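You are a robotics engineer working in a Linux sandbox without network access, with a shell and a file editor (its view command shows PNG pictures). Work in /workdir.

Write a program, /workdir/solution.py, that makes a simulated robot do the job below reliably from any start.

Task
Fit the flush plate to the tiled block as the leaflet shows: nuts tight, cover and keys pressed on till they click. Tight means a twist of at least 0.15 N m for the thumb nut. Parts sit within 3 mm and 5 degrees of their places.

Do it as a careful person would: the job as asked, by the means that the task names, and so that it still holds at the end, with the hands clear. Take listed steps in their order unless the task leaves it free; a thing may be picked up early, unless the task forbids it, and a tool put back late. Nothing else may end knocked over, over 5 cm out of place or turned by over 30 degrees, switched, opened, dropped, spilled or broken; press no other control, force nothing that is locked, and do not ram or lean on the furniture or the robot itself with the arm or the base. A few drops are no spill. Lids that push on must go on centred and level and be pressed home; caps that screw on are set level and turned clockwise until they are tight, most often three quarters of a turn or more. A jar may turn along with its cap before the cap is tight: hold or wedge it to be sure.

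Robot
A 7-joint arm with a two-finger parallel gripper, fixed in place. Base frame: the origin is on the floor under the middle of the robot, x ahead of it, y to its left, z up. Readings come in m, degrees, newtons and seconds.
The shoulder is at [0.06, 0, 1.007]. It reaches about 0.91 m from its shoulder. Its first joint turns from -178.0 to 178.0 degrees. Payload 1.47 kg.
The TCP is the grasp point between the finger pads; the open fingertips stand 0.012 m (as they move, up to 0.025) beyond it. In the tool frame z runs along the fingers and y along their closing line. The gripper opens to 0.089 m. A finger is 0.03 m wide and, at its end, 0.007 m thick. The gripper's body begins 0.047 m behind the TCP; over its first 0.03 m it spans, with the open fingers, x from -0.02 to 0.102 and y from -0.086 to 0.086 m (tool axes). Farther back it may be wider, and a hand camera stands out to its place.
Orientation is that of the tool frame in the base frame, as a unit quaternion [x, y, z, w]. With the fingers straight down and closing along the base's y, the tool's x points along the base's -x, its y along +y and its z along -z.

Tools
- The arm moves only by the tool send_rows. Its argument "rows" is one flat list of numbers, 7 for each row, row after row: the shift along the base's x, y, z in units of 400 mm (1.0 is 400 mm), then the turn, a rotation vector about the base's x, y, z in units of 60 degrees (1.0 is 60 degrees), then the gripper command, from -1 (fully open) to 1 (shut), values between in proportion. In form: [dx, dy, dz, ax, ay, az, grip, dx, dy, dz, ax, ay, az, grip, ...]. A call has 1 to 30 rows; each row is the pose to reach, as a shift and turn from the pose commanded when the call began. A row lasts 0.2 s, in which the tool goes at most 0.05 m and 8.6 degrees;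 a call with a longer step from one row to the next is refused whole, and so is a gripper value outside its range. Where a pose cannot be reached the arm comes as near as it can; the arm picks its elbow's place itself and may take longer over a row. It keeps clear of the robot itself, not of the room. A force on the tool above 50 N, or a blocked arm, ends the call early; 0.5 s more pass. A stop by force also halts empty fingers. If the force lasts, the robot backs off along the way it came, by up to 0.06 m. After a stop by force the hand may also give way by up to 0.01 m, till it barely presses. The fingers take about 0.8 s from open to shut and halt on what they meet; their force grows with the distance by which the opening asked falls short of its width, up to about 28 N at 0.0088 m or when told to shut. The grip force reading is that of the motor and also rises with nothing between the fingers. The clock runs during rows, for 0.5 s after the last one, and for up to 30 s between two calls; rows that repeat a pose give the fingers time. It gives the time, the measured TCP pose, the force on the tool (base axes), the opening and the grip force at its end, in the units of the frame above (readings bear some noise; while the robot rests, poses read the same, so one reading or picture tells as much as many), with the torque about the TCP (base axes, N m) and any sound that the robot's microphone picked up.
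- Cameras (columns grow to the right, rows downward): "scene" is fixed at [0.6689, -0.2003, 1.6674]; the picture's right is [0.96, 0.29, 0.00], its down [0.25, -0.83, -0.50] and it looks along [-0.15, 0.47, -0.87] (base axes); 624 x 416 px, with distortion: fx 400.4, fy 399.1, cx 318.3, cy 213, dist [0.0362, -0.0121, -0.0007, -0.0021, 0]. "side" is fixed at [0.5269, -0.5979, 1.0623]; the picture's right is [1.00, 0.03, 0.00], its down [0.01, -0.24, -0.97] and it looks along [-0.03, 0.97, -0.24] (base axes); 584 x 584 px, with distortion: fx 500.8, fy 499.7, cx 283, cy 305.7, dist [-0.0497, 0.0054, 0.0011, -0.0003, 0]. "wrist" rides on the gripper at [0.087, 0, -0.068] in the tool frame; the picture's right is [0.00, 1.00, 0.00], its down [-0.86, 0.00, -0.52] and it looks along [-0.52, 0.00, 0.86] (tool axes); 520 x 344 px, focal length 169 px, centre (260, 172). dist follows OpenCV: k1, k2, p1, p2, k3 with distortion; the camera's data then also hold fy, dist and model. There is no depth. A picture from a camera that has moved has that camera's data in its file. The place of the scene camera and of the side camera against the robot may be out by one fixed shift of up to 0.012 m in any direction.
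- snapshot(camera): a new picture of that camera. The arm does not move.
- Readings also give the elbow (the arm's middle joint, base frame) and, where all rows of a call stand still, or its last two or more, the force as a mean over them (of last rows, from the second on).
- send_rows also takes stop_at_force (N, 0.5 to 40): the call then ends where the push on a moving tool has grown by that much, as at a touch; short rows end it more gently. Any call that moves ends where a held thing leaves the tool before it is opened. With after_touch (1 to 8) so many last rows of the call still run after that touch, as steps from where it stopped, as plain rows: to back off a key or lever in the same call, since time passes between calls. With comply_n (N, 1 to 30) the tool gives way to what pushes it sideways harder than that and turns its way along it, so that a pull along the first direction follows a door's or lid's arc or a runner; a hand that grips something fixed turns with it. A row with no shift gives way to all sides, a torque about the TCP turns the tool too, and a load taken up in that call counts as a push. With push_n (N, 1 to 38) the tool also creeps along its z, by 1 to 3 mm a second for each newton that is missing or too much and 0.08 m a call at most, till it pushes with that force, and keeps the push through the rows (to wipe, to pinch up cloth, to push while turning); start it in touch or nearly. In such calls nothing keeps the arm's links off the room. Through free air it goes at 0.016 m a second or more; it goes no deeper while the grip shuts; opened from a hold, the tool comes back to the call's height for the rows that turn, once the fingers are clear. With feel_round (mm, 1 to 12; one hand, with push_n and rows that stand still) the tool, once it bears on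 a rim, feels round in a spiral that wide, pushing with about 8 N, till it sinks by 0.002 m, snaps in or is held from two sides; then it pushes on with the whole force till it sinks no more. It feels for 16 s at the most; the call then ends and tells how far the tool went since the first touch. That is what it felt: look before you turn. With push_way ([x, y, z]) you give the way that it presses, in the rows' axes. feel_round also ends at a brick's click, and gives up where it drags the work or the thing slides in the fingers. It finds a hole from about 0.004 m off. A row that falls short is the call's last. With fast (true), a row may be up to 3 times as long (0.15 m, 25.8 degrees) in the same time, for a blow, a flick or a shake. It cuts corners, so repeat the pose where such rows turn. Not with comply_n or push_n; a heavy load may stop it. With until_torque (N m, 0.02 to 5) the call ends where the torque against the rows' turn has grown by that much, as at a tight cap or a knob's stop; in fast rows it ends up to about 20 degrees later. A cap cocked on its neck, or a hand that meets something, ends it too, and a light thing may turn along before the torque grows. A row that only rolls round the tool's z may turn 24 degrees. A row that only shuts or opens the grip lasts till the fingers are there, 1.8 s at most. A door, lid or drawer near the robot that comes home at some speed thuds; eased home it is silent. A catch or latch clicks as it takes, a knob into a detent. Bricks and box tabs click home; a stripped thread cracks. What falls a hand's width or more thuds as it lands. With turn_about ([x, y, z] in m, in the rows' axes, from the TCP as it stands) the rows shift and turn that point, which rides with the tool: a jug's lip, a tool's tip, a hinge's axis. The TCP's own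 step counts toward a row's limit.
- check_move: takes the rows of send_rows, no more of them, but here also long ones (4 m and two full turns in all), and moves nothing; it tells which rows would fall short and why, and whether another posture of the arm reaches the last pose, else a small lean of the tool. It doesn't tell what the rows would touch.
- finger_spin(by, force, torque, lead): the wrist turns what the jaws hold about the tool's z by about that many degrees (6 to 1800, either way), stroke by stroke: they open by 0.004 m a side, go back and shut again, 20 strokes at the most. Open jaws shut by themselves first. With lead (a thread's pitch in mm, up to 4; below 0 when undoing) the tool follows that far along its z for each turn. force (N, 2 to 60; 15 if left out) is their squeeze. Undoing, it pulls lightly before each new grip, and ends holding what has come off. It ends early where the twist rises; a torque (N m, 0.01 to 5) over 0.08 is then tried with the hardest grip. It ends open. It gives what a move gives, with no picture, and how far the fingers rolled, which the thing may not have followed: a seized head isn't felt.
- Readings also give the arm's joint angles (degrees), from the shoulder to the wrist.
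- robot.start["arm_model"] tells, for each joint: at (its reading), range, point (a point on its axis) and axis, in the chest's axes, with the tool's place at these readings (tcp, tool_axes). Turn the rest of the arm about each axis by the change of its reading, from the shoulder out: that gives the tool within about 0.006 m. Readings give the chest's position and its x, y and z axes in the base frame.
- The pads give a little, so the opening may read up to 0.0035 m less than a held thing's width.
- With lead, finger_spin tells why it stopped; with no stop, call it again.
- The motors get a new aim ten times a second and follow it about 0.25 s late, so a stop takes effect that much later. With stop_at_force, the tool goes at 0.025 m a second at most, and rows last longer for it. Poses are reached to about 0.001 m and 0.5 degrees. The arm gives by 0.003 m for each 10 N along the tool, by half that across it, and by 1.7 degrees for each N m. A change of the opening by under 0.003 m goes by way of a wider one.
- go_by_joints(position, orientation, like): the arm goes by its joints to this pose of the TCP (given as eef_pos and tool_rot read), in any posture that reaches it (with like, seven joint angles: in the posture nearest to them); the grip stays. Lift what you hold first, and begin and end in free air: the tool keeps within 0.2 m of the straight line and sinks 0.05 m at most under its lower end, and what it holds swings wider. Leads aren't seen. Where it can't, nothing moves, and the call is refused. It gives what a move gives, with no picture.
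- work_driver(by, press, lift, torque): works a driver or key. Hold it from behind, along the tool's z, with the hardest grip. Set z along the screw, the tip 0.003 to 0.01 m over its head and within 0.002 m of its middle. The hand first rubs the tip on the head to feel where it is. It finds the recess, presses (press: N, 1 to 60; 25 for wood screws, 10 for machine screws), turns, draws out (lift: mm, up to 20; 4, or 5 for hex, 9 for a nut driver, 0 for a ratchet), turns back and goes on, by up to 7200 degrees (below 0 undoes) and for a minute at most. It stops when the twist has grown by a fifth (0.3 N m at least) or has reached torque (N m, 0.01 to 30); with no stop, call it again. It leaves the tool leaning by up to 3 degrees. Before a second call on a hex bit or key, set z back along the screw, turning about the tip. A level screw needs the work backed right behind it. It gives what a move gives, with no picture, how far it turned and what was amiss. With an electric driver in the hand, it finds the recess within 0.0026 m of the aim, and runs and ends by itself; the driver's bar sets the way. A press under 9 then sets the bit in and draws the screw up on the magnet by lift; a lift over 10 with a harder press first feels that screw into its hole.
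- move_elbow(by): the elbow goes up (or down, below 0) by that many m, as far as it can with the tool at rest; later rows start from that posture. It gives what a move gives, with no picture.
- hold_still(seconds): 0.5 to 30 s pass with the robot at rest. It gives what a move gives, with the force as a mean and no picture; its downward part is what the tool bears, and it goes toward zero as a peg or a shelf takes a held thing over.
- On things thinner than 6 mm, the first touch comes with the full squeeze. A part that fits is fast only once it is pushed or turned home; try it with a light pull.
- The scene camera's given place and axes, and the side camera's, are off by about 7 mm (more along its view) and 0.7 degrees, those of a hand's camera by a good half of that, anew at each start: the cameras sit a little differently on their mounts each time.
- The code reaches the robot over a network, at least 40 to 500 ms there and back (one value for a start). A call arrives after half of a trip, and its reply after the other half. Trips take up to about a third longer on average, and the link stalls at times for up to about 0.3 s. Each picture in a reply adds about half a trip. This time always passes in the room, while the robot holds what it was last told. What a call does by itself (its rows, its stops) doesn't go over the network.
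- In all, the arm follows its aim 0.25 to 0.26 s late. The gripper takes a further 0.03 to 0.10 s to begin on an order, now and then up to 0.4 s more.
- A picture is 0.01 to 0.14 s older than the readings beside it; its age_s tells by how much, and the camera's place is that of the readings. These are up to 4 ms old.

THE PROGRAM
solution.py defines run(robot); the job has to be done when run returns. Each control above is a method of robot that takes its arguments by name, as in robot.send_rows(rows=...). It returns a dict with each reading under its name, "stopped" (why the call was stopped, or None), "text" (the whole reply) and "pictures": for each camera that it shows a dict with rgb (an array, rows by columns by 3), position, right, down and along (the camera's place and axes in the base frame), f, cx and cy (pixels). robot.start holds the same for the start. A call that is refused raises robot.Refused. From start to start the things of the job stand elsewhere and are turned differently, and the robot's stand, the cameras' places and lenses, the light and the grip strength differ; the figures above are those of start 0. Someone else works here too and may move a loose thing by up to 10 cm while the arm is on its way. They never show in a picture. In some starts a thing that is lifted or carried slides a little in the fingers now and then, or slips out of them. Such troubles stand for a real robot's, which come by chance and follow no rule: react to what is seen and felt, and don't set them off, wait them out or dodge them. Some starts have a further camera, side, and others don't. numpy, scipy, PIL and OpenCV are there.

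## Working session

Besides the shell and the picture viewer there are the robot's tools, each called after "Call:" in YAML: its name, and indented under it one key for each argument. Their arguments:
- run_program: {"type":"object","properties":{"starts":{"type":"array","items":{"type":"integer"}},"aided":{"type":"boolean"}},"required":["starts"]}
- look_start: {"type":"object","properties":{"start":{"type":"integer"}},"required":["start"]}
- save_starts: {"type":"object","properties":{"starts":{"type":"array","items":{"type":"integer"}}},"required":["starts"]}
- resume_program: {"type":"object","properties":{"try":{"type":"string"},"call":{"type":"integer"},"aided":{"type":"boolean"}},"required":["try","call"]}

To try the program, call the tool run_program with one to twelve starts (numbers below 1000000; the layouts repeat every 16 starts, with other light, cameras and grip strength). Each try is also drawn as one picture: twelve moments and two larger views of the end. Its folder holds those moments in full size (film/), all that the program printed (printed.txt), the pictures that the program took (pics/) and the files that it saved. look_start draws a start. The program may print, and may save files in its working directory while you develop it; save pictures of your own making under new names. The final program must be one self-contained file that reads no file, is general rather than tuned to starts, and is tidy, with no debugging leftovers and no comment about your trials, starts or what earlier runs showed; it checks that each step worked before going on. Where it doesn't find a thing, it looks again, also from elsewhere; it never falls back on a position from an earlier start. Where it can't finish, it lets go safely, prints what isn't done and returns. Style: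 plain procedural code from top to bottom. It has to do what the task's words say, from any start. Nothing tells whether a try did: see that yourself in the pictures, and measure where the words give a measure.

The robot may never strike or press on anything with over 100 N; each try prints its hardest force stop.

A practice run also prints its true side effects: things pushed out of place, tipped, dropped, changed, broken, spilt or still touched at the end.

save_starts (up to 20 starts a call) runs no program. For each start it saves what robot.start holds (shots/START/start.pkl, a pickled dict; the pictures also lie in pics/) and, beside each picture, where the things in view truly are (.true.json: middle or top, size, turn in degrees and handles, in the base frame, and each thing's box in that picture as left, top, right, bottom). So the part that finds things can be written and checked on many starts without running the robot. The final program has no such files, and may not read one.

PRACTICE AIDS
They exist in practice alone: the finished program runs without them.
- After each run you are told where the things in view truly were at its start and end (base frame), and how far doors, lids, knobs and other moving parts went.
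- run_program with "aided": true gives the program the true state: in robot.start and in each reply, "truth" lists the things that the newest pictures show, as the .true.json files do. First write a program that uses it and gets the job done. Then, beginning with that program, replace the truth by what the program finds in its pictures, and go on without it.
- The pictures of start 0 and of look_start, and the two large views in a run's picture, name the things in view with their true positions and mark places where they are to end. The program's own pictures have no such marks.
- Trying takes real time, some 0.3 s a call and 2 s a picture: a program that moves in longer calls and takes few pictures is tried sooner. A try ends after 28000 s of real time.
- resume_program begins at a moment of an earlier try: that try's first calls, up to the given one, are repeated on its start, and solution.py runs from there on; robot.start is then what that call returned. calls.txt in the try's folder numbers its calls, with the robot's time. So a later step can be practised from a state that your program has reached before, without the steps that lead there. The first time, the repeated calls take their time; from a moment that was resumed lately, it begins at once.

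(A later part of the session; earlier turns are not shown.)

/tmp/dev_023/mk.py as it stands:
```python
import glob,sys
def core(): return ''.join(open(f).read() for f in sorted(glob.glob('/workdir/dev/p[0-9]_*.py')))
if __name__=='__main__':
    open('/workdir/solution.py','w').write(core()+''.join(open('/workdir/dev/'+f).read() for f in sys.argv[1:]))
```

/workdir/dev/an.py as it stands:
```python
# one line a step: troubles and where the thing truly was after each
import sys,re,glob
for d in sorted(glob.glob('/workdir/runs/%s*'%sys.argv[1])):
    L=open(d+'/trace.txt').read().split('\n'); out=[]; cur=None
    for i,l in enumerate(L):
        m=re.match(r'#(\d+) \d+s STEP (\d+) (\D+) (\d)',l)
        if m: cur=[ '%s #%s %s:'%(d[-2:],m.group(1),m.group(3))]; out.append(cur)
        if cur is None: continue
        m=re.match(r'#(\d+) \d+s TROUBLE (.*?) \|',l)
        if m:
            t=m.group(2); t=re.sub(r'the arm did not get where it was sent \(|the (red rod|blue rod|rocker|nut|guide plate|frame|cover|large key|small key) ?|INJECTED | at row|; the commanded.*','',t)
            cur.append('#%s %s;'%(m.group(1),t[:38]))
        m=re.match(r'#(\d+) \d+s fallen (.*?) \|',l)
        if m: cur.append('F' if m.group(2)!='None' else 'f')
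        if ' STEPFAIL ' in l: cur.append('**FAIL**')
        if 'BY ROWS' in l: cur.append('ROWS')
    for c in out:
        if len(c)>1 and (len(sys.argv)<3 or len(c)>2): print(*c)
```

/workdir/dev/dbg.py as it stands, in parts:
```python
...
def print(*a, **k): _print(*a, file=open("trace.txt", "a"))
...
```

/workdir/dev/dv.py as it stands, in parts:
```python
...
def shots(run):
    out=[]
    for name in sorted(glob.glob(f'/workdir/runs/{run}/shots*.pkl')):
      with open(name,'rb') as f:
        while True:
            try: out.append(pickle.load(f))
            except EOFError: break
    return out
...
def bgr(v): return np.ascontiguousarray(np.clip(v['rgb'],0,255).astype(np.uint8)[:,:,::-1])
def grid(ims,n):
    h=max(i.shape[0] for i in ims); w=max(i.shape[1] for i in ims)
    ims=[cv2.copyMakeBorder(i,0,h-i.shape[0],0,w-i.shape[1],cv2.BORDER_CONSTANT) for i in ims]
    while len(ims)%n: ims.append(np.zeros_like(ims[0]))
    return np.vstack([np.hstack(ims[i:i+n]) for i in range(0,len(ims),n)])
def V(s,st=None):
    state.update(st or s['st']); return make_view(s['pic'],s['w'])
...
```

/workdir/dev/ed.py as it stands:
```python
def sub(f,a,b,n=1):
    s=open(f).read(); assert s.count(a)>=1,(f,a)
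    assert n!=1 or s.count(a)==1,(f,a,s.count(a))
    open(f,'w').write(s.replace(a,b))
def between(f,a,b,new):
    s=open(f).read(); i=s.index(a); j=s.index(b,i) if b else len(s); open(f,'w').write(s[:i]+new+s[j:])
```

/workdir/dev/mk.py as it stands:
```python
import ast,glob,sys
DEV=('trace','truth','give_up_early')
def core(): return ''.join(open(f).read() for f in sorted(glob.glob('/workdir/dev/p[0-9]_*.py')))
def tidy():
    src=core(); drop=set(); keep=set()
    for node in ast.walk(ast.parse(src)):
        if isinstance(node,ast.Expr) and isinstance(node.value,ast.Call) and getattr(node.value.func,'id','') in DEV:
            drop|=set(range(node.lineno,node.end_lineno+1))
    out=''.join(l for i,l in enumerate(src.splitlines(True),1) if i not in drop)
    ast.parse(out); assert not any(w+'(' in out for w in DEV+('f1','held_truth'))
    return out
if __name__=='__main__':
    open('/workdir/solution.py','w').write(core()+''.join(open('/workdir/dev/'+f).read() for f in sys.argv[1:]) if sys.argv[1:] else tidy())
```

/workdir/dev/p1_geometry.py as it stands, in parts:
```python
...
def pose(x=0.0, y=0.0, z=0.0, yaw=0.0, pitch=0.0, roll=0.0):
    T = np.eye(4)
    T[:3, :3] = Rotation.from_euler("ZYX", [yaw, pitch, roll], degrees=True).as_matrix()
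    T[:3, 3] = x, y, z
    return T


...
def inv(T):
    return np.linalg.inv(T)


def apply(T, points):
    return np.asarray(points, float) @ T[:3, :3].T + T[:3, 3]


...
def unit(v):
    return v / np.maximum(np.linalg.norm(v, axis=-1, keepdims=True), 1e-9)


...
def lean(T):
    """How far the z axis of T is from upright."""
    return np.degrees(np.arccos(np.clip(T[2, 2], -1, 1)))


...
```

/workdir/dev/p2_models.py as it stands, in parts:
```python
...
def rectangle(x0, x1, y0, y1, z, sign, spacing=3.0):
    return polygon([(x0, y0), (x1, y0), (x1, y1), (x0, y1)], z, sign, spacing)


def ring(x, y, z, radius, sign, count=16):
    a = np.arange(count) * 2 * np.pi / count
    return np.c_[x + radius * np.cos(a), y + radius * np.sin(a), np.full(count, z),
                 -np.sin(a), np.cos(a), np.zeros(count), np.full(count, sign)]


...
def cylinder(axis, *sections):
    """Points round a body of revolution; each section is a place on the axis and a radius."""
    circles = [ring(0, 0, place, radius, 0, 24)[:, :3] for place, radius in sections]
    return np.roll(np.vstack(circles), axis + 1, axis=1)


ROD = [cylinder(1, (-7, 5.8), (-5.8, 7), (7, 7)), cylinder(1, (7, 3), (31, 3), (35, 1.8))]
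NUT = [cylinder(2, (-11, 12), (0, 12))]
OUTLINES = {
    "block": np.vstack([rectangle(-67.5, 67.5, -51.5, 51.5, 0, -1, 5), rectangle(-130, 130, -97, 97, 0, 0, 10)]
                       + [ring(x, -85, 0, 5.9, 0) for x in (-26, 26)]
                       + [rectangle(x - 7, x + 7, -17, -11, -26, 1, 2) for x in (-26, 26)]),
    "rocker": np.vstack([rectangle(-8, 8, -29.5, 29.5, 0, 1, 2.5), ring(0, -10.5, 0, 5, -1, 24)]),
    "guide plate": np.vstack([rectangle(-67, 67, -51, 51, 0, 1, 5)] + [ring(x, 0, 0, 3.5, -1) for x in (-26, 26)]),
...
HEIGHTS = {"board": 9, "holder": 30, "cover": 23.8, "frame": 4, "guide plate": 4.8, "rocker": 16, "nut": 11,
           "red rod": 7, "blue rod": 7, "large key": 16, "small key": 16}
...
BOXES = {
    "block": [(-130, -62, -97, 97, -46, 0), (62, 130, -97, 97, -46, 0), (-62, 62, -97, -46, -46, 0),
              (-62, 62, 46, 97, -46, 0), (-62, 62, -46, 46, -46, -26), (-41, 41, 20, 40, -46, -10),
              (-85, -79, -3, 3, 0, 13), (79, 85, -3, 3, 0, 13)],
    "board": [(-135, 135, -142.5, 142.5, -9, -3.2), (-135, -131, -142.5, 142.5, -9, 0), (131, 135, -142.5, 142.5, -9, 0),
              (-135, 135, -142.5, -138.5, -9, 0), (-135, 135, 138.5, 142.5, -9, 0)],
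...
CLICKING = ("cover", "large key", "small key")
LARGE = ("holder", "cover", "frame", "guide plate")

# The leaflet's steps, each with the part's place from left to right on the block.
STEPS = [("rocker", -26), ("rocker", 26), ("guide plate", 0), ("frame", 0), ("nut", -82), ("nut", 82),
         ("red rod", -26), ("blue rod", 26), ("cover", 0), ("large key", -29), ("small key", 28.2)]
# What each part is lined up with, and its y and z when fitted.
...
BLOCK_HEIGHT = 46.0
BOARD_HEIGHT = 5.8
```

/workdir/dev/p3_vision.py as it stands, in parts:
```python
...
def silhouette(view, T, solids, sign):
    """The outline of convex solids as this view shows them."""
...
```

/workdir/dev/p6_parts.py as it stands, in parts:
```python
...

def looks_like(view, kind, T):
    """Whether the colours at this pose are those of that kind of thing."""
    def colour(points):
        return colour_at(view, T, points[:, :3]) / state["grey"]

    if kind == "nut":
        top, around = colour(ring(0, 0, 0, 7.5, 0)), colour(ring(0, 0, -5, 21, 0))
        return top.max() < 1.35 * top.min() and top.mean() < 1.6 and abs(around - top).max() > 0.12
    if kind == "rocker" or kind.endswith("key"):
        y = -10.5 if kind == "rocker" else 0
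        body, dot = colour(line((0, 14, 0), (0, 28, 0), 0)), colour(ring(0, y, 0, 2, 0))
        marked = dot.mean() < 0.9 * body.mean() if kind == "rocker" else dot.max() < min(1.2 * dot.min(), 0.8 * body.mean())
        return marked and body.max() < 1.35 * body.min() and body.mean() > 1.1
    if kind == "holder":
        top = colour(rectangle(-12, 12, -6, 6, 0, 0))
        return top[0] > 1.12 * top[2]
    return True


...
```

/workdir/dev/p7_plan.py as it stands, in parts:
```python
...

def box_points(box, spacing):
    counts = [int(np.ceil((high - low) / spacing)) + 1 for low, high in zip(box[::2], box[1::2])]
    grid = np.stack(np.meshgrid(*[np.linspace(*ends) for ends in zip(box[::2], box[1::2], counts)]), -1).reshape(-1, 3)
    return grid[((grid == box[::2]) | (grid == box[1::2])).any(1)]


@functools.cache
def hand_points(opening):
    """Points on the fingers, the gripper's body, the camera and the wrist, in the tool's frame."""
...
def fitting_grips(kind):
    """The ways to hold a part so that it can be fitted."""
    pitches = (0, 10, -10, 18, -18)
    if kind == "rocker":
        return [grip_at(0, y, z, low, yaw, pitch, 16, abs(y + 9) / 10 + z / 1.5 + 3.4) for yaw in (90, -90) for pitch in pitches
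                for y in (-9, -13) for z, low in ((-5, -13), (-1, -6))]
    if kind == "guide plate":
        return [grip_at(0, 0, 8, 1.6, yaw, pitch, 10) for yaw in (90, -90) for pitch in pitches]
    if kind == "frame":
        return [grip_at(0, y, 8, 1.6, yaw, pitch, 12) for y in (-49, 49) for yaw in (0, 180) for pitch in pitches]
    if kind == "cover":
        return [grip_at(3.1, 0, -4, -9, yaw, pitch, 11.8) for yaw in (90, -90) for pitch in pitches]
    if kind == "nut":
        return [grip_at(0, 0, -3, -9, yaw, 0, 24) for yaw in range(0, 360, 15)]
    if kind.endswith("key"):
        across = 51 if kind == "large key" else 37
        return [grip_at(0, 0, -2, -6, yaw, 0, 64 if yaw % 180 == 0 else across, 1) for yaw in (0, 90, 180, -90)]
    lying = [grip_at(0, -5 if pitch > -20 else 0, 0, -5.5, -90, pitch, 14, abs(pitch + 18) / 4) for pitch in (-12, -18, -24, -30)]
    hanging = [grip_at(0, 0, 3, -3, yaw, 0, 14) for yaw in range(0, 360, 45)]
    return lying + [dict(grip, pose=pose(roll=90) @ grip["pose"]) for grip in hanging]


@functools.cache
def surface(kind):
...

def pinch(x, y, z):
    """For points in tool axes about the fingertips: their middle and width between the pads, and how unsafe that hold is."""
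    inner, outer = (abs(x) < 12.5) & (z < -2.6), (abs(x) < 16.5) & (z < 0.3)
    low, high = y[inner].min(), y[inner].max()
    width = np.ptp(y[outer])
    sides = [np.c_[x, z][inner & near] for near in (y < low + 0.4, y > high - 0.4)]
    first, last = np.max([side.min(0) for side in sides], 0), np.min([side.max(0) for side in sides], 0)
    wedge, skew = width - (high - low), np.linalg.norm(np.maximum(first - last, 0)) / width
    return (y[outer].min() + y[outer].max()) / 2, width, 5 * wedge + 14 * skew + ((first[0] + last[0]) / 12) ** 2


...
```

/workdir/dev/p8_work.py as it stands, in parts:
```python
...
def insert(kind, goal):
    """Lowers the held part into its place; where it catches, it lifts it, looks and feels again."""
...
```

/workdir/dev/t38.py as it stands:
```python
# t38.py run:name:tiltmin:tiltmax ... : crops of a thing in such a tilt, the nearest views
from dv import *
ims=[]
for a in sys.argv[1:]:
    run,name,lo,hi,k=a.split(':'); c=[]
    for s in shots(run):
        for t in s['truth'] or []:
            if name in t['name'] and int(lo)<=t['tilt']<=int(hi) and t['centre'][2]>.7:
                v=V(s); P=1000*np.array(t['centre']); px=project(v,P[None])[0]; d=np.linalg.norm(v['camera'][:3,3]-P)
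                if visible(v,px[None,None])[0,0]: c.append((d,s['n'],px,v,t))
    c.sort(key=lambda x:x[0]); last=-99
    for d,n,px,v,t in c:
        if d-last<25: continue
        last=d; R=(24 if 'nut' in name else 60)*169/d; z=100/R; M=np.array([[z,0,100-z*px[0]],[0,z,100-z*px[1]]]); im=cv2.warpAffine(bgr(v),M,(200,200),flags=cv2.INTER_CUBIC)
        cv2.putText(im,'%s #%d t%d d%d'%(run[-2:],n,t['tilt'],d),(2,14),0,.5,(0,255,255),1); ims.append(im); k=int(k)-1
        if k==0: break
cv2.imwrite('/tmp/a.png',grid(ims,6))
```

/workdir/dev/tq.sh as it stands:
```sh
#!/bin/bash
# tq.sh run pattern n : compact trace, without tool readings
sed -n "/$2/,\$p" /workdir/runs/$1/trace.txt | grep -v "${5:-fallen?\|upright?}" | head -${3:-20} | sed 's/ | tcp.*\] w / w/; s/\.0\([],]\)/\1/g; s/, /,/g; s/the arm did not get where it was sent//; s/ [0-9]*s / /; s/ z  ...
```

```bash
cd /workdir/dev; python3 an.py 033 2 | cut -c1-330; grep -c INJECTED /workdir/runs/033_*/log.txt | awk -F: '{s+=$2} END{print s}'; for d in /workdir/runs/033_*; do echo ${d: -3}; grep -A14 " END " $d/trace.txt | grep truth | grep -v "tilt [0-3] " | grep -v "push rod.*tilt \(17\|18\)" ; done | cut -c1-100
```

```text
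04 #63 rocker: #76 drop 5 of 18); F f f #118 was not found; F #151 is not where it was; #160 is not where it was; #167 is not where it was; #174 is not where it was; **FAIL**
04 #238 nut: #247 the fingers did not close on ; #266 drop 9 of 20);
04 #294 red rod: #302 is not where it was; #314 is not where it was; #338 drop 23 of 24);
04 #364 blue rod: #370 is not where it was; #381 is not where it was; #390 is not where it was; #403 is not where it was; **FAIL**
04 #403 cover: #416 drop 5 of 16); F
04 #446 large key: #458 drop 13 of 15); F
05 #278 cover: #291 drop 6 of 17); F
06 #43 rocker: #55 drop 20 of 21); F
06 #184 red rod: #197 the fingers did not close on ; f f #238 was not found; f #269 was not found; f #302 was not found; f #335 was not found; **FAIL**
06 #335 blue rod: #349 drop 7 of 16); f f f f #393 was not found; f #422 was not found; f #457 was not found; f #486 was not found; **FAIL**
06 #486 cover: #499 drop 3 of 16); F
07 #105 guide plate: #117 drop 19 of 20); F
07 #183 nut: #196 drop 15 of 21); F f f f
07 #340 cover: #353 drop 13 of 17); F
08 #22 rocker: #34 drop 12 of 21); #36 stopped in row 3: the held thing left ; f f f
08 #143 guide plate: #157 drop 12 of 19); F
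08 #185 frame: #198 drop 6 of 26); F
08 #226 nut: #240 drop 8 of 13); F f F #297 the fingers did not close on ;
08 #487 large key: #500 drop 4 of 13); F
09 #20 rocker: #33 drop 12 of 18); f F F f #85 was not found; f #114 was not found; f #145 was not found; f #176 was not found; **FAIL**
09 #176 rocker: #189 drop 9 of 21); F
09 #264 frame: #277 drop 7 of 26); F #318 does not go into its place; F #363 does not go into its place; #406 does not go into its place; F #436 has moved too far in the fingers; #454 stopped in row 3: the held thing left ; F #478 has moved too far in the fingers; #498 stopped in row 16: the held thing left; F #539 does not go i
10 #41 rocker: #56 drop 8 of 23); F
10 #149 nut: #162 drop 23 of 30); f F f f f F #223 was not found; F #254 was not found; F #287 was not found; f #320 was not found; **FAIL**
10 #379 blue rod: #392 drop 18 of 28); F
10 #467 large key: #480 drop 4 of 16); F
10 #516 small key: #529 drop 6 of 12); f f f f #571 was not found; f #602 was not found; f #633 was not found; f #662 was not found; **FAIL**
11 #102 guide plate: #117 drop 17 of 21); F
11 #166 nut: #179 drop 14 of 23); F #198 the fingers do not hold as planned; #237 does not get tight; #256 does not get tight; #273 does not get tight; #293 does not get tight; **FAIL**
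11 #453 small key: #465 drop 22 of 28); f f f f f f #516 was not found; f #547 was not found; f #582 was not found; f #611 was not found; **FAIL**
12 #83 guide plate: #96 drop 13 of 20); F
12 #127 frame: #140 drop 14 of 26); F
12 #281 large key: #294 drop 5 of 14); f f f #334 was not found; f #363 was not found; f #394 was not found; f #425 was not found; **FAIL**
13 #22 rocker: #36 drop 2 of 14); F
13 #65 rocker: #78 drop 2 of 17); F #99 the fingers do not hold as planned; f f #135 was not found; f #166 was not found; f #197 was not found; f #226 was not found; **FAIL**
13 #226 guide plate: #239 drop 10 of 20); F
13 #425 large key: #437 drop 5 of 13); F
0
104
   truth push rod [401.0, -103.0, -32.9] yaw -121.0 tilt 91 z [-41.0, -25.0]
105
106
   truth push rod [742.1, -209.2, -778.9] yaw -86.0 tilt 91 z [-789.0, -769.0]
   truth push rod [106.4, -506.9, -778.9] yaw -146.0 tilt 91 z [-788.0, -769.0]
107
   truth thumb nut [179.1, 4.3, -29.0] yaw -87.8 tilt 90 z [-45.0, -13.0]
108
   truth rocker [-30.1, -33.6, -21.4] yaw -87.9 tilt 32 z [-36.0, -6.0]
109
   truth rocker [-122.4, -34.7, 9.2] yaw -122.1 tilt 175 z [-2.0, 20.0]
   truth push rod [157.1, 78.6, -33.8] yaw -83.1 tilt 104 z [-49.0, -20.0]
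   truth push rod [137.8, -86.1, -38.8] yaw 174.9 tilt 91 z [-47.0, -31.0]
   truth mounting frame [-71.4, 16.1, 19.2] yaw -107.1 tilt 8 z [-5.0, 43.0]
110
   truth thumb nut [17.0, -22.0, 11.5] yaw -109.0 tilt 90 z [-5.0, 26.0]
   truth small flush key [-8.9, -160.0, -27.5] yaw -92.0 tilt 90 z [-46.0, -9.0]
111
   truth thumb nut [82.1, -0.2, 9.3] yaw -97.8 tilt 180 z [4.0, 15.0]
   truth small flush key [212.3, -25.2, -31.7] yaw 163.2 tilt 180 z [-40.0, -24.0]
112
   truth large flush key [57.7, -160.8, -37.2] yaw 78.8 tilt 180 z [-46.0, -30.0]
113
   truth rocker [-190.0, -184.2, -34.0] yaw -17.0 tilt 90 z [-53.0, -15.0]
```

```bash
cd /workdir/dev; ./tq.sh 033_start104 "STEP 6 " 52 150; ./tq.sh 033_start106 "STEP 6 " 14 190
```

```text
#294 STEP 6 red rod 1 w88.4  
#296 locate red rod [139.1,55.4,-39.1] [-28.7,0,-0.6] 5 0.95 w88.4  
#298 refit red rod [139.1,55.7,-39] [-29.2,0,3.3] 0.94 w88.4  
   truth push rod [146,67.9,-38.9] yaw 156.0 tilt 91
#302 refit red rod [139.1,55.7,-39] [-29.2,0,0] 0 w51.6  
   truth push rod [146,67.9,-38.9] yaw 156.0 tilt 91
#302 TROUBLE the red rod is not where it was w51.6  
   truth push rod [146,67.9,-38.9] yaw 156.0 tilt 91
   truth push rod [393,-98,-32.9] yaw -119.0 tilt 91
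#307 locate red rod [139.3,55.5,-39] [-28.8,-0,-0] 5 0.98 w88.5  
#309 refit red rod [139.2,55.6,-39] [-29.6,-0,4.5] 0.99 w88.5  
   truth push rod [146,67.9,-38.9] yaw 156.0 tilt 91
#314 refit red rod [139.2,55.6,-39] [-29.6,0,0] 0 w51.6  
   truth push rod [146,67.9,-38.9] yaw 156.0 tilt 91
#314 TROUBLE the red rod is not where it was w51.6  
   truth push rod [146,67.9,-38.9] yaw 156.0 tilt 91
   truth push rod [393,-98,-32.9] yaw -119.0 tilt 91
#319 locate red rod [139.2,55.9,-39] [-29.3,0,0] 5 0.98 w88.2  
#321 refit red rod [139.1,56.1,-39] [-30.4,0,3.8] 0.99 w88.2  
   truth push rod [146,67.9,-38.9] yaw 156.0 tilt 91
#325 plan False 76.76 40 6 [180,0,-0] [-0.3,12.8,-4] [-228.5,-147.3,-31.2] [-86.6,0,0] w51.5  
#328 down [145.3,67.2,-19.1] [180,0,180] w51.5  
#338 TROUBLE  (INJECTED drop at row 23 of 24) w0.0 INJECTED drop at row 23 of 24 
   truth push rod [146,67.9,-38.9] yaw 156.0 tilt 91
   truth push rod [393,-98,-32.9] yaw -119.0 tilt 91
#342 block again [0,-0,-0] [0,0,0] 0.99 w88.7  
#344 locate red rod [-225.8,-159.7,-33.2] [-139.6,0,-2.2] 4 0.02 w88.7  
#346 refit red rod [-225.8,-159.5,-33.2] [-139.3,0,0.1] 0.99 w88.7  
   truth push rod [-217,-171.1,-32.9] yaw -140.0 tilt 91
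#348 refit red rod [-225.8,-159.5,-33.2] [-139.6,0,0.1] 0.97 w25.8  
   truth push rod [-217,-171.1,-32.9] yaw -140.0 tilt 91
#348 plan True 19.21 14 6 [130.4,-18,-0] [-0,1.7,-0.9] [-25.3,0.4,31] [-75.4,0,-90] w25.8  
#351 down [-229.7,-154.9,-10.3] [130.4,18,180] w25.8  
#357 lowered [-25.6,-0.1,28.3] [-75.4,-0,-90.2] 0 0 w13.7  
#364 measured red rod [-25.6,0.5,7.4] [-164.7,0,-89.9] 0.97 off 0.37 0.37 0.08 w88.8  
   truth push rod [-25,0.9,-6.9] yaw -78.0 tilt 0
#364 STEP 7 blue rod 1 w88.8  
#366 locate blue rod [388.9,-95.9,-33.2] [-120.3,0,-0.5] 4 0.6 w88.8  
#368 refit blue rod [388.8,-96,-33.2] [-120.2,0,1.9] 0.85 w88.8  
   truth push rod [401,-103,-32.9] yaw -121.0 tilt 91
#370 refit blue rod [388.8,-96,-33.2] [-120.2,0,0] 0 w54.8  
   truth push rod [401,-103,-32.9] yaw -121.0 tilt 91
#370 TROUBLE the blue rod is not where it was w54.8  
   truth push rod [-25,0.9,-6.9] yaw -78.0 tilt 0
   truth push rod [401,-103,-32.9] yaw -121.0 tilt 91
#375 locate blue rod [389.1,-95.7,-33.2] [-120.4,0,0] 5 1.0 w88.9  
#377 refit blue rod [389.1,-95.7,-33.2] [-120.9,0,1.2] 0.87 w88.9  
   truth push rod [401,-103,-32.9] yaw -121.0 tilt 91
#381 refit blue rod [389.1,-95.7,-33.2] [-120.9,0,0] 0 w54.9  
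   truth push rod [401,-103,-32.9] yaw -121.0 tilt 91
#381 TROUBLE the blue rod is not where it was w54.9  
   truth push rod [-25,0.9,-6.9] yaw -78.0 tilt 0
#184 STEP 6 red rod 1 w89.1  
#186 locate red rod [476.1,-131.3,-39.1] [168.7,0,-1.8] 5 1.0 w89.1  
#188 refit red rod [476,-131.2,-39] [168.7,0,0.1] 1.0 w89.1  
   truth push rod [473.4,-145.6,-38.9] yaw 169.0 tilt 91
#192 refit red rod [476,-131.2,-39] [168.8,0,0.1] 0.92 w25.4  
   truth push rod [473.4,-145.6,-38.9] yaw 169.0 tilt 91
#192 plan True 16.77 14 6 [78.8,-18,-0] [-0,1.7,-0.9] [-26.6,0.4,23] [90.8,0,-90] w25.4  
   HEARD 195 go_by_joints thud
#196 down [477.1,-125.3,-16.1] [78.8,18,180] w25.4  
#197 TROUBLE the fingers did not close on the red rod w0.3  
   truth push rod [473.4,-145.6,-38.9] yaw 169.0 tilt 91
   truth push rod [295.9,-160.4,-32.9] yaw 166.0 tilt 91
#202 locate red rod None 0 0.0 w88.8  
#206 fallen None w88.8  
```

```bash
cd /workdir/dev; grep -A1 "^#19[0-7] " /workdir/runs/033_start106/log.txt | sed 's/joint angles.*chest axes[^|]*|//; s/tool_rot[^|]*|//; s/torque[^|]*|//' | cut -c1-260; rm -f /tmp/a.png; cat > /tmp/v.py <<'E'
import sys; sys.path.insert(0,'/workdir/dev')
from dv import *
ims=[]; cache={}
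for a in sys.argv[1:]:
    run,n=a.split(':'); S=cache.get(run) or shots(run); cache[run]=S
    s=min(S,key=lambda s:abs(s['n']-int(n))); v=V(s); im=bgr(v); cv2.putText(im,'%s #%d'%(run[-3:],s['n']),(3,16),0,.6,(0,255,255),1); ims.append(im)
cv2.imwrite('/tmp/a.png',grid(ims,min(len(ims),3)))
E
cp /tmp/v.py full.py; python3 full.py 033_start106:186 033_start106:192 033_start106:202 033_start104:368 033_start104:370 033_start104:302
```

```text
#190 go_by_joints {'position': [0.6271625505750644, -0.11933427517677257, 0.9169130521078936], 'like': [-11.87119110529854, 23.44519752319401, 0.0, 94.4185520996726, 0.005817192617483265, 62.12568875813087, -0.00707809986305528], 'orientation': [0.994646614460
   time_s: 418.4 | eef_pos: [0.6266, -0.119, 0.917] |  force: [-0.9, 0.0, -0.1] |  width: 0.0254 | grasp_force: 0.0 | joint angles: [-11.5, 23.2, -0.4, 94.8, 0.3, 61.9, -0.3] | elbow: [0.2176, -0.0336, 1.2562] | chest position: [-0.0001, 0.0, 1.007] | chest ax
#191 send_rows {'rows': 9} [red rod]
   time_s: 421.2 | eef_pos: [0.7044, -0.1188, 0.7972] |  force: [0.0, -1.1, -0.1] |  width: 0.0254 | grasp_force: 0.0 | joint angles: [-7.0, 66.2, 2.2, 40.9, -13.4, 87.3, -37.2] | elbow: [0.3497, -0.0346, 1.0782] | joints allow a turn about the tool's z of: [2
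#192 snapshot {'camera': 'wrist'} [red rod]
#193 send_rows {'rows': 1} [red rod]
   time_s: 422.8 | eef_pos: [0.7045, -0.1187, 0.7972] |  force: [-0.7, 0.4, 0.1] |  width: 0.0254 | grasp_force: 0.0 | joint angles: [-7.0, 66.2, 2.2, 40.9, -13.4, 87.2, -37.2] | elbow: [0.3497, -0.0346, 1.0782] | joints allow a turn about the tool's z of: [22
#194 go_by_joints {'position': [0.7049645590667957, -0.11830328218509512, 0.7857879296935607], 'like': [-7.0, 66.2, 2.2, 40.9, -13.4, 87.2, -37.2], 'orientation': [0.9450283643314421, 0.2871404686849559, -0.1496777885754474, 0.045478582427191834]} [red rod]
   time_s: 423.6 | eef_pos: [0.7056, -0.1186, 0.7862] |  force: [0.0, 0.4, 0.1] |  width: 0.0254 | grasp_force: 0.1 | joint angles: [-7.0, 67.2, 2.1, 41.0, -13.4, 86.2, -37.0] | elbow: [0.3479, -0.0328, 1.0717] | chest position: [-0.0, 0.0, 1.007] | chest axes
#195 go_by_joints {'position': [0.7045197504135526, -0.1180955797146617, 0.7857879296935607], 'like': [-7.0, 67.2, 2.1, 41.0, -13.4, 86.2, -37.0], 'orientation': [0.9450283643314421, 0.2871404686849559, -0.1496777885754474, 0.045478582427191834]} [red rod]
   time_s: 424.4 | eef_pos: [0.7043, -0.1186, 0.7858] |  force: [-0.6, -0.3, 0.5] |  width: 0.0254 | grasp_force: 0.0 |  heard: thud
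#196 send_rows {'rows': 5, 'stop_at_force': 5} [red rod]
   time_s: 426.0 | eef_pos: [0.7057, -0.1176, 0.7685] |  force: [1.0, 0.1, 0.3] |  width: 0.0254 | grasp_force: 0.0 | joint angles: [-7.0, 68.4, 2.1, 41.5, -13.4, 84.5, -36.6] | elbow: [0.3473, -0.0338, 1.0647] | joints allow a turn about the tool's z of: [220
#197 send_rows {'rows': 1} [red rod]
   time_s: 427.2 | eef_pos: [0.7055, -0.1178, 0.7689] |  force: [-0.6, 1.0, -0.2] | mean force: [-0.19, -0.05, -0.26] |  width: 0.0003 | grasp_force: 21.9 | joint angles: [-7.0, 68.3, 2.1, 41.6, -13.4, 84.5, -36.6] | elbow: [0.3473, -0.0338, 1.0647] | joints a
```

View /tmp/a.png

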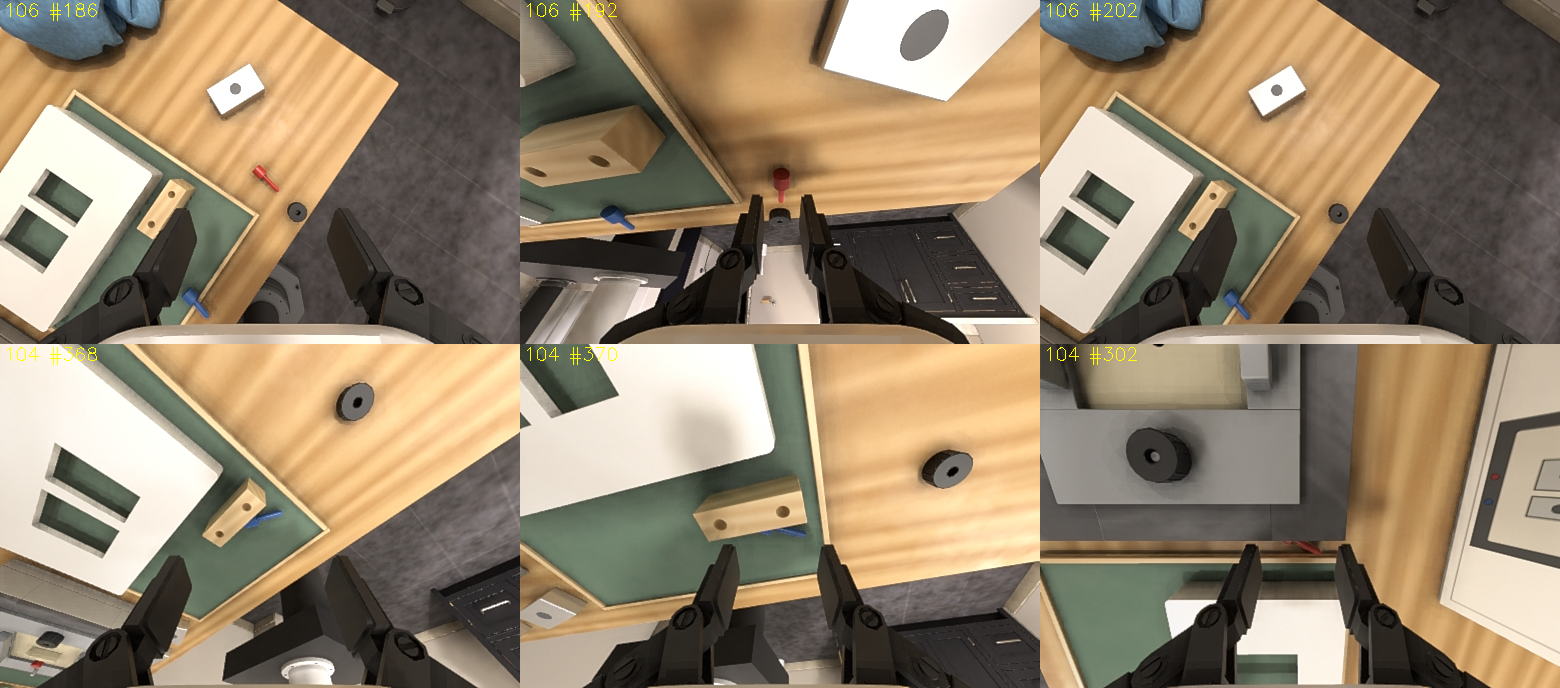

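```bash
cd /workdir/dev; rm -f /tmp/a.png; python3 t38.py 033_start109:rocker:160:180:3 033_start113:rocker:80:100:3 033_start110:nut:80:100:3 033_start107:nut:80:100:3 033_start110:small:80:100:3 033_start111:small:160:180:3 033_start112:large:160:180:3 033_start108:rocker:25:40:3; for d in /workdir/runs/0[23]*; do if [ -f $d/trace.txt ]; then n=$(grep -c "HEARD.*thud" $d/trace.txt); i=$(grep -c "TROUBLE.*INJECTED" $d/trace.txt); [ $n -gt 0 ] && [ $i -eq 0 ] && echo $d thuds $n; fi; done; grep -h "down\|TROUBLE" /workdir/runs/031_start81/trace.txt | sed -n 4,12p | cut -c1-170
```

```text
#60 113s down [23.5, -157.2, -18.7] [-172.8, 0.0, 180.0] | tcp [23.9, -157.4, -18.7] F [-0.3, 0.0, -0.1] w 28.6  
#80 139s down [-217.6, -171.2, -9.4] [1.1, -10.0, 180.0] | tcp [-217.4, -171.1, -8.7] F [-0.5, 0.2, 2.8] w 27.5  
#85 145s TROUBLE the arm did not get where it was sent (INJECTED drop at row 11 of 15) | tcp [27.1, -5.3, 65.5] F [0.2, 0.0, 0.0] w 0.1 INJECTED drop at row 11 of 15 
#97 183s down [-18.4, -28.5, -1.5] [90.0, 0.0, 180.0] | tcp [-18.1, -27.9, 8.1] F [-0.4, -0.9, 0.8] w 65.0 stopped in row 2: the force on the tool  
#97 183s TROUBLE the fingers met something beside the rocker | tcp [-18.1, -27.9, 8.1] F [-0.4, -0.9, 0.8] w 65.0 stopped in row 2: the force on the tool  
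#111 230s down [-18.0, -19.4, -1.7] [90.0, 0.0, 180.0] | tcp [-17.8, -19.3, 8.1] F [-0.2, 0.6, 0.6] w 64.6 stopped in row 2: the force on the tool  
#111 230s TROUBLE the fingers met something beside the rocker | tcp [-17.8, -19.3, 8.1] F [-0.2, 0.6, 0.6] w 64.6 stopped in row 2: the force on the tool  
#124 281s down [-18.3, -10.6, -1.4] [90.0, 0.0, 180.0] | tcp [-18.2, -10.4, 8.4] F [-0.5, -0.1, 0.2] w 64.8 stopped in row 2: the force on the tool  
#124 281s TROUBLE the fingers met something beside the rocker | tcp [-18.2, -10.4, 8.4] F [-0.5, -0.1, 0.2] w 64.8 stopped in row 2: the force on the tool  
```

View /tmp/a.png

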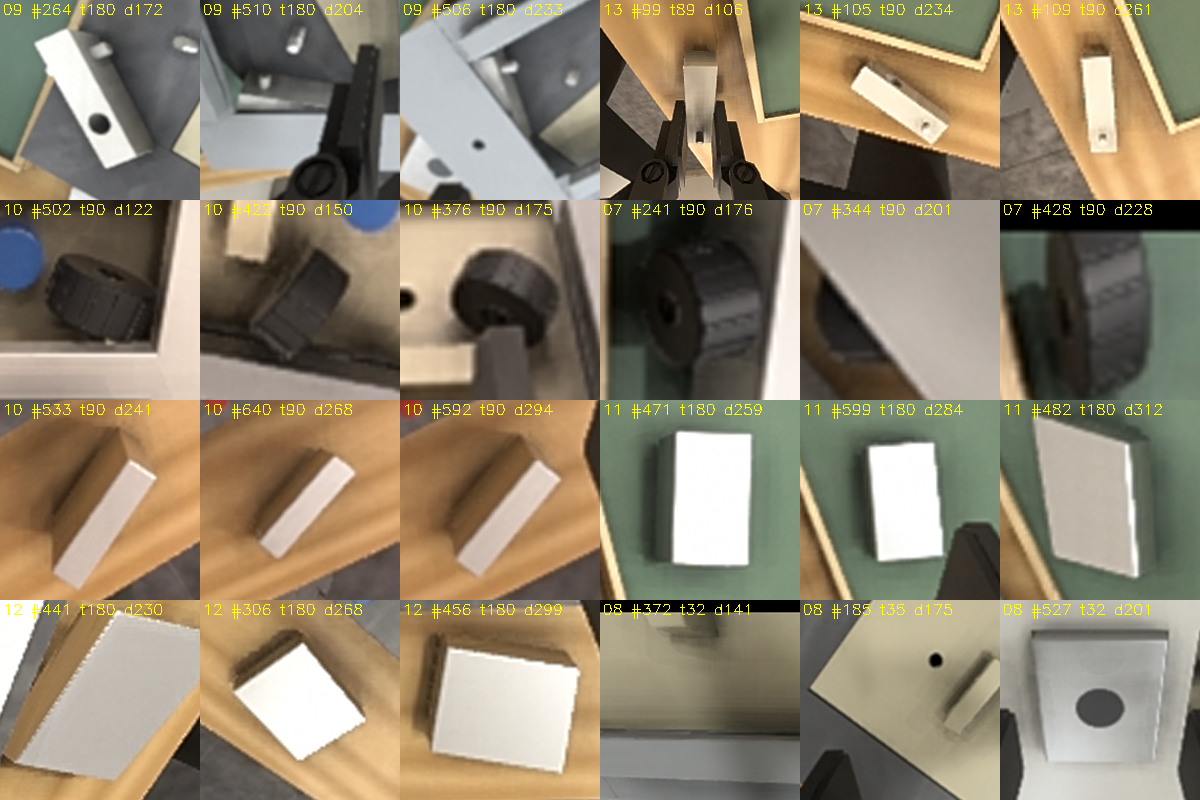

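```bash
cd /workdir/dev; ./tq.sh 033_start108 "STEP 0 " 42 150 | grep -v "^#[0-9]* down"; ./tq.sh 033_start104 "#151 " 8 150;  ./tq.sh 033_start109 "#33 " 22 150; grep -h "lowered" /workdir/runs/0{24,28,31,33}*/trace.txt | grep "\[-\?8[12]\.[0-9], -\?[01]\.[0-9], " | sed 's/.*lowered \[[^,]*, [^,]*, \([^]]*\)\].* w [0-9.]* \(.\{0,7\}\).*/\1\2/' | tr '\n' ' '
```

```text
#22 STEP 0 rocker 1 w88.9  
#24 locate rocker [-93.5,-179.4,-30.1] [-144.5,-0,-0] 2 1.0 w88.9  
#26 refit rocker [-93.4,-179.2,-30.2] [-144.6,-0.3,-0.2] 0.99 w27.7  
   truth rocker [-93.4,-179.4,-38.5] yaw -144.9 tilt 0
#26 plan True 11.55 16 6 [-54.6,0,-0] [0,-13,-13] [-26,10.5,-10] [0,0,0] w27.7  
#31 hold q 0.69 shift [0.5,-0.1,-0.9] turn [-0,-0.6,0.1] TRUE [0.3,-0,0.4] tilt 0 w16.1  
#34 TROUBLE  (INJECTED drop at row 12 of 21) w0.3 INJECTED drop at row 12 of 21 
   truth rocker [-93.4,-179.3,-38.4] yaw -144.9 tilt 0
   truth rocker [-338.7,-198.9,-38.4] yaw 78.1 tilt 0
#36 TROUBLE  (stopped in row 3: the held thing left the tool; the commanded pose is now the measured one) w0.3 stopped in row 3: the held thing left t
   truth rocker [-93.4,-179.3,-38.4] yaw -144.9 tilt 0
   truth rocker [-338.7,-198.9,-38.4] yaw 78.1 tilt 0
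#41 locate rocker None 0 0.05 w88.1  
#45 fallen None w88.1  
   truth rocker [-45.6,-32.2,-7.4] yaw 12.1 tilt 88
   truth rocker [-338.7,-198.9,-38.4] yaw 78.1 tilt 0
#49 fallen None w88.1  
   truth rocker [-45.6,-32.2,-7.5] yaw 12.1 tilt 88
   truth rocker [-338.7,-198.9,-38.5] yaw 78.1 tilt 0
#53 fallen None w88.1  
   truth rocker [-45.6,-32.2,-7.5] yaw 12.1 tilt 88
   truth rocker [-338.7,-198.9,-38.5] yaw 78.1 tilt 0
#79 locate rocker [-338.6,-199.4,-30.1] [77.7,0,0] 2 0.98 w88.1  
#82 refit rocker [-338.4,-199.4,-30] [77.7,-0.1,1] 0.96 w28.4  
   truth rocker [-338.8,-199,-38.5] yaw 78.1 tilt 0
#82 plan True 8.62 16 6 [167.7,0,-0] [0,-13,-13] [-26,10.5,-10] [0,0,0] w28.4  
#88 hold q 0.9 shift [0.2,-0.1,-0.2] turn [-0,0.3,0] TRUE [-0.4,0.2,0.5] tilt 0 w16.0  
#91 hold q 0.96 shift [0.5,-0.1,-0.5] turn [-0,0.4,0] TRUE [0.5,0.3,0.8] tilt 0 w16.0  
#94 lowered [-26.5,10.5,-10.3] [0,-0.1,0.2] w16.0  
#100 measured rocker [-26.8,10.3,-10.6] [-0.3,-0.7,-0.3] 0.98 off 0.81 -0.6 0.79 w88.4  
   truth rocker [-26.7,10.9,-18.5] yaw 0.1 tilt 0
#100 STEP 1 rocker 1 w88.4  
#110 locate rocker [-26.9,-10.7,-10] [-179.9,-0,-0] 3 0.74 w88.4  
#113 refit rocker [-26.8,-10.6,-10.4] [180,-0.1,0.3] 0.7 w27.7  
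   truth rocker [-45,-32.9,-7.5] yaw 7.1 tilt 87
   truth rocker [-26.7,11,-18.5] yaw 0.1 tilt 0
#113 plan False 23.17 16 6 [90,-0,-0] [-0,-1.5,-11] [205.1,-120,-22.2] [63.2,0,0] w27.7  
#120 TROUBLE  (INJECTED drop at row 17 of 18) w0.0 INJECTED drop at row 17 of 18 
   truth rocker [-45,-32.9,-7.5] yaw 7.1 tilt 87
#151 refit rocker [-25.6,11.9,4.3] [0.8,31,2.2] 0.04 w27.8  
   truth rocker [-26,10.9,-17.9] yaw 0.0 tilt 0
#151 TROUBLE the rocker is not where it was w27.8  
   truth rocker [-26,10.9,-17.9] yaw 0.0 tilt 0
   truth rocker [-148,-94.1,-15.9] yaw -65.0 tilt 114
#156 block again [0.1,-0.1,0] [0,0,0] 0.91 w88.7  
#158 locate rocker [-25.9,11.9,6.2] [2,33.1,3.4] 2 0.83 w88.7  
#160 refit rocker [-25.9,11.9,5.4] [2.1,30.5,4.1] 0.1 w28.0  
#33 TROUBLE  (INJECTED drop at row 12 of 18) w0.3 INJECTED drop at row 12 of 18 
   truth rocker [-193.7,-80.7,-31.8] yaw 118.9 tilt 0
   truth rocker [-314.8,-192.9,-37.8] yaw 105.9 tilt 0
#37 locate rocker None 0 0.0 w88.7  
#41 fallen None w88.7  
   truth rocker [-81.8,-20,12.2] yaw 39.9 tilt 51
   truth rocker [-314.8,-192.9,-37.8] yaw 105.9 tilt 0
#47 fallen [-85.5,-22.8,14.7] [40,-9.4,-3.2] w88.7  
   truth rocker [-81.9,-20,12.2] yaw 39.9 tilt 51
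   truth rocker [-314.8,-192.9,-37.8] yaw 105.9 tilt 0
#49 locate rocker None 0 0.37 w88.7  
#53 fallen [-86.5,-23.1,18.3] [39.2,-43,5.6] w88.7  
   truth rocker [-81.9,-20,12.2] yaw 39.9 tilt 51
   truth rocker [-314.8,-192.9,-37.8] yaw 105.9 tilt 0
#55 locate rocker None 0 0.65 w88.7  
#85 fallen None w88.7  
   truth rocker [-82,-20.1,12.2] yaw 39.9 tilt 51
   truth rocker [-314.9,-192.9,-37.8] yaw 105.9 tilt 0
#85 TROUBLE the rocker was not found w88.7  
   truth rocker [-82,-20.1,12.2] yaw 39.9 tilt 51
   truth rocker [-314.9,-192.9,-37.8] yaw 105.9 tilt 0
#114 fallen None w88.7  
21.0stopped 21.3stopped 20.8  21.8stopped 20.5stopped 21.6stopped 23.9stopped 24.1stopped 23.6stopped 24.3stopped 21.4stopped 21.7stopped 21.1stopped 21.3stopped 21.3stopped 21.2stopped 21.1stopped 22.9stopped 20.9stopped 20.0  20.5stopped 20.9stopped 21.3stopped 21.9stopped 21.7stopped 20.9stopped 21.1stopped 21.3stopped 21.7stopped 20.0  21.5stopped 21.4stopped 
```

```bash
cd /workdir/dev; mkdir -p old3; cp p[0-9]_*.py old3/; cat ed.py; cat > /tmp/e.py <<'E'
import sys; sys.path.insert(0,'/workdir/dev')
from ed import *
f='p2_models.py'
sub(f,'''LARGE = ("holder", "cover", "frame", "guide plate")
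''','''LARGE = ("holder", "cover", "frame", "guide plate")
# The other ways in which a small part can come to lie after a fall, each as a pitch and a roll.
LIES = {"rocker": [(90, 0)], "nut": [(90, 0)], "large key": [(180, 0), (90, 0), (0, 90)], "small key": [(180, 0), (90, 0), (0, 90)]}
NUT_FLIP = pose(z=-11, roll=180)
''')
sub(f,'''BOARD_HEIGHT = 5.8

''','''BOARD_HEIGHT = 5.8


def box_points(box, spacing):
    counts = [int(np.ceil((high - low) / spacing)) + 1 for low, high in zip(box[::2], box[1::2])]
    grid = np.stack(np.meshgrid(*[np.linspace(*ends) for ends in zip(box[::2], box[1::2], counts)]), -1).reshape(-1, 3)
    return grid[((grid == box[::2]) | (grid == box[1::2])).any(1)]


@functools.cache
def surface(kind):
    """Points all over a part."""
    if kind == "nut":
        return cylinder(2, *[(z, 12) for z in range(-11, 1)])
    if kind.endswith("rod"):
        return cylinder(1, (-7, 5.8), *[(y, 7) for y in np.linspace(-5.8, 7, 8)], *[(y, 3) for y in range(9, 32, 2)], (33, 2.4), (35.3, 1.6))
    return np.vstack([box_points(box, 2.5 if kind in LIES else 20) for box in BOXES[kind]])


def overturned(kind, T):
    return kind in LIES and lean(T) > 45


def upper_face(kind, T):
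    """For a part at T: the frame, within the part's, of the face that is on top; its outline; its height."""
    if not overturned(kind, T):
        return np.eye(4), OUTLINES[kind], HEIGHTS[kind]
    side = max([pose(pitch=90), pose(pitch=-90), pose(pitch=180), pose(roll=90), pose(roll=-90)], key=lambda side: (T @ side)[2, 2])
    corners = apply(inv(side), box_points(BOXES[kind][0], 999))
    low, high = corners.min(0), corners.max(0)
    x, y, height = high - low
    outline = rectangle(0.3 - x / 2, x / 2 - 0.3, 0.3 - y / 2, y / 2 - 0.3, 0, 1, 2.5)
    return side @ pose(*(low + high)[:2] / 2, high[2]), outline, height

''')
f='p7_plan.py'
between(f,'def box_points(box','@functools.cache\ndef hand_points','')
between(f,'@functools.cache\ndef surface','def pinch','')
f='p3_vision.py'
sub(f,'''        if kind == "nut":
            edge = np.vstack([silhouette(view, T, NUT, -1), ring(0, 0, 0, 3.2, 0)])
        else:
            edge = silhouette(view, T, ROD, 1) if kind.endswith("rod") else OUTLINES[kind]
        return''','''        if kind == "nut":
            facing = unit(apply(inv(T), view["camera"][:3, 3]))[2]
            edge = np.vstack([silhouette(view, T, NUT, -1)] + [ring(0, 0, -11 * (facing < 0), 3.2, 0)] * int(abs(facing) > 0.4))
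        elif kind.endswith("rod"):
            edge = silhouette(view, T, ROD, 1)
        elif overturned(kind, start):
            face, edge, _ = upper_face(kind, start)
            edge = np.c_[apply(face, edge[:, :3]), edge[:, 3:6] @ face[:3, :3].T, edge[:, 6]]
        else:
            edge = OUTLINES[kind]
        return''')
f='p6_parts.py'
print(open('p5_find.py').read().count('def looks_like'), open('p6_parts.py').read().count('def looks_like'))
E
python3 /tmp/e.py; grep -n "^def " p5_find.py p6_parts.py | head -40
```

```text
def sub(f,a,b,n=1):
    s=open(f).read(); assert s.count(a)>=1,(f,a)
    assert n!=1 or s.count(a)==1,(f,a,s.count(a))
    open(f,'w').write(s.replace(a,b))
def between(f,a,b,new):
    s=open(f).read(); i=s.index(a); j=s.index(b,i) if b else len(s); open(f,'w').write(s[:i]+new+s[j:])
0 1
p5_find.py:3:def block_candidates(view, plane, reach, step):
p5_find.py:8:def confirm_block(guess):
p5_find.py:21:def find_block():
p5_find.py:39:def measure_block():
p6_parts.py:1:def poses_of(kind):
p6_parts.py:5:def floor_at(position, kind):
p6_parts.py:17:def looks_like(view, kind, T):
p6_parts.py:36:def search_kind(view, kind, plane, reach, turn, count):
p6_parts.py:44:def spot(view, kind, middle, reach, floor):
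p6_parts.py:61:def rod_guesses(eye, point, kind):
p6_parts.py:81:def spot_rods(views, kind, middle, reach):
p6_parts.py:102:def resting(kind, T, boxes):
p6_parts.py:114:def spot_fallen(views, thing, middle):
p6_parts.py:138:def spot_boards(views):
p6_parts.py:154:def assign(things, found):
p6_parts.py:165:def look_down(place, height):
p6_parts.py:174:def spot_all(views, middles):
p6_parts.py:185:def survey():
p6_parts.py:197:def find_near(thing):
p6_parts.py:217:def find_fallen(thing, place):
p6_parts.py:229:def locate(thing):
p6_parts.py:243:def share_in_sight(T, thing, view=None):
p6_parts.py:250:def look_across(thing):
p6_parts.py:264:def recheck_block():
```

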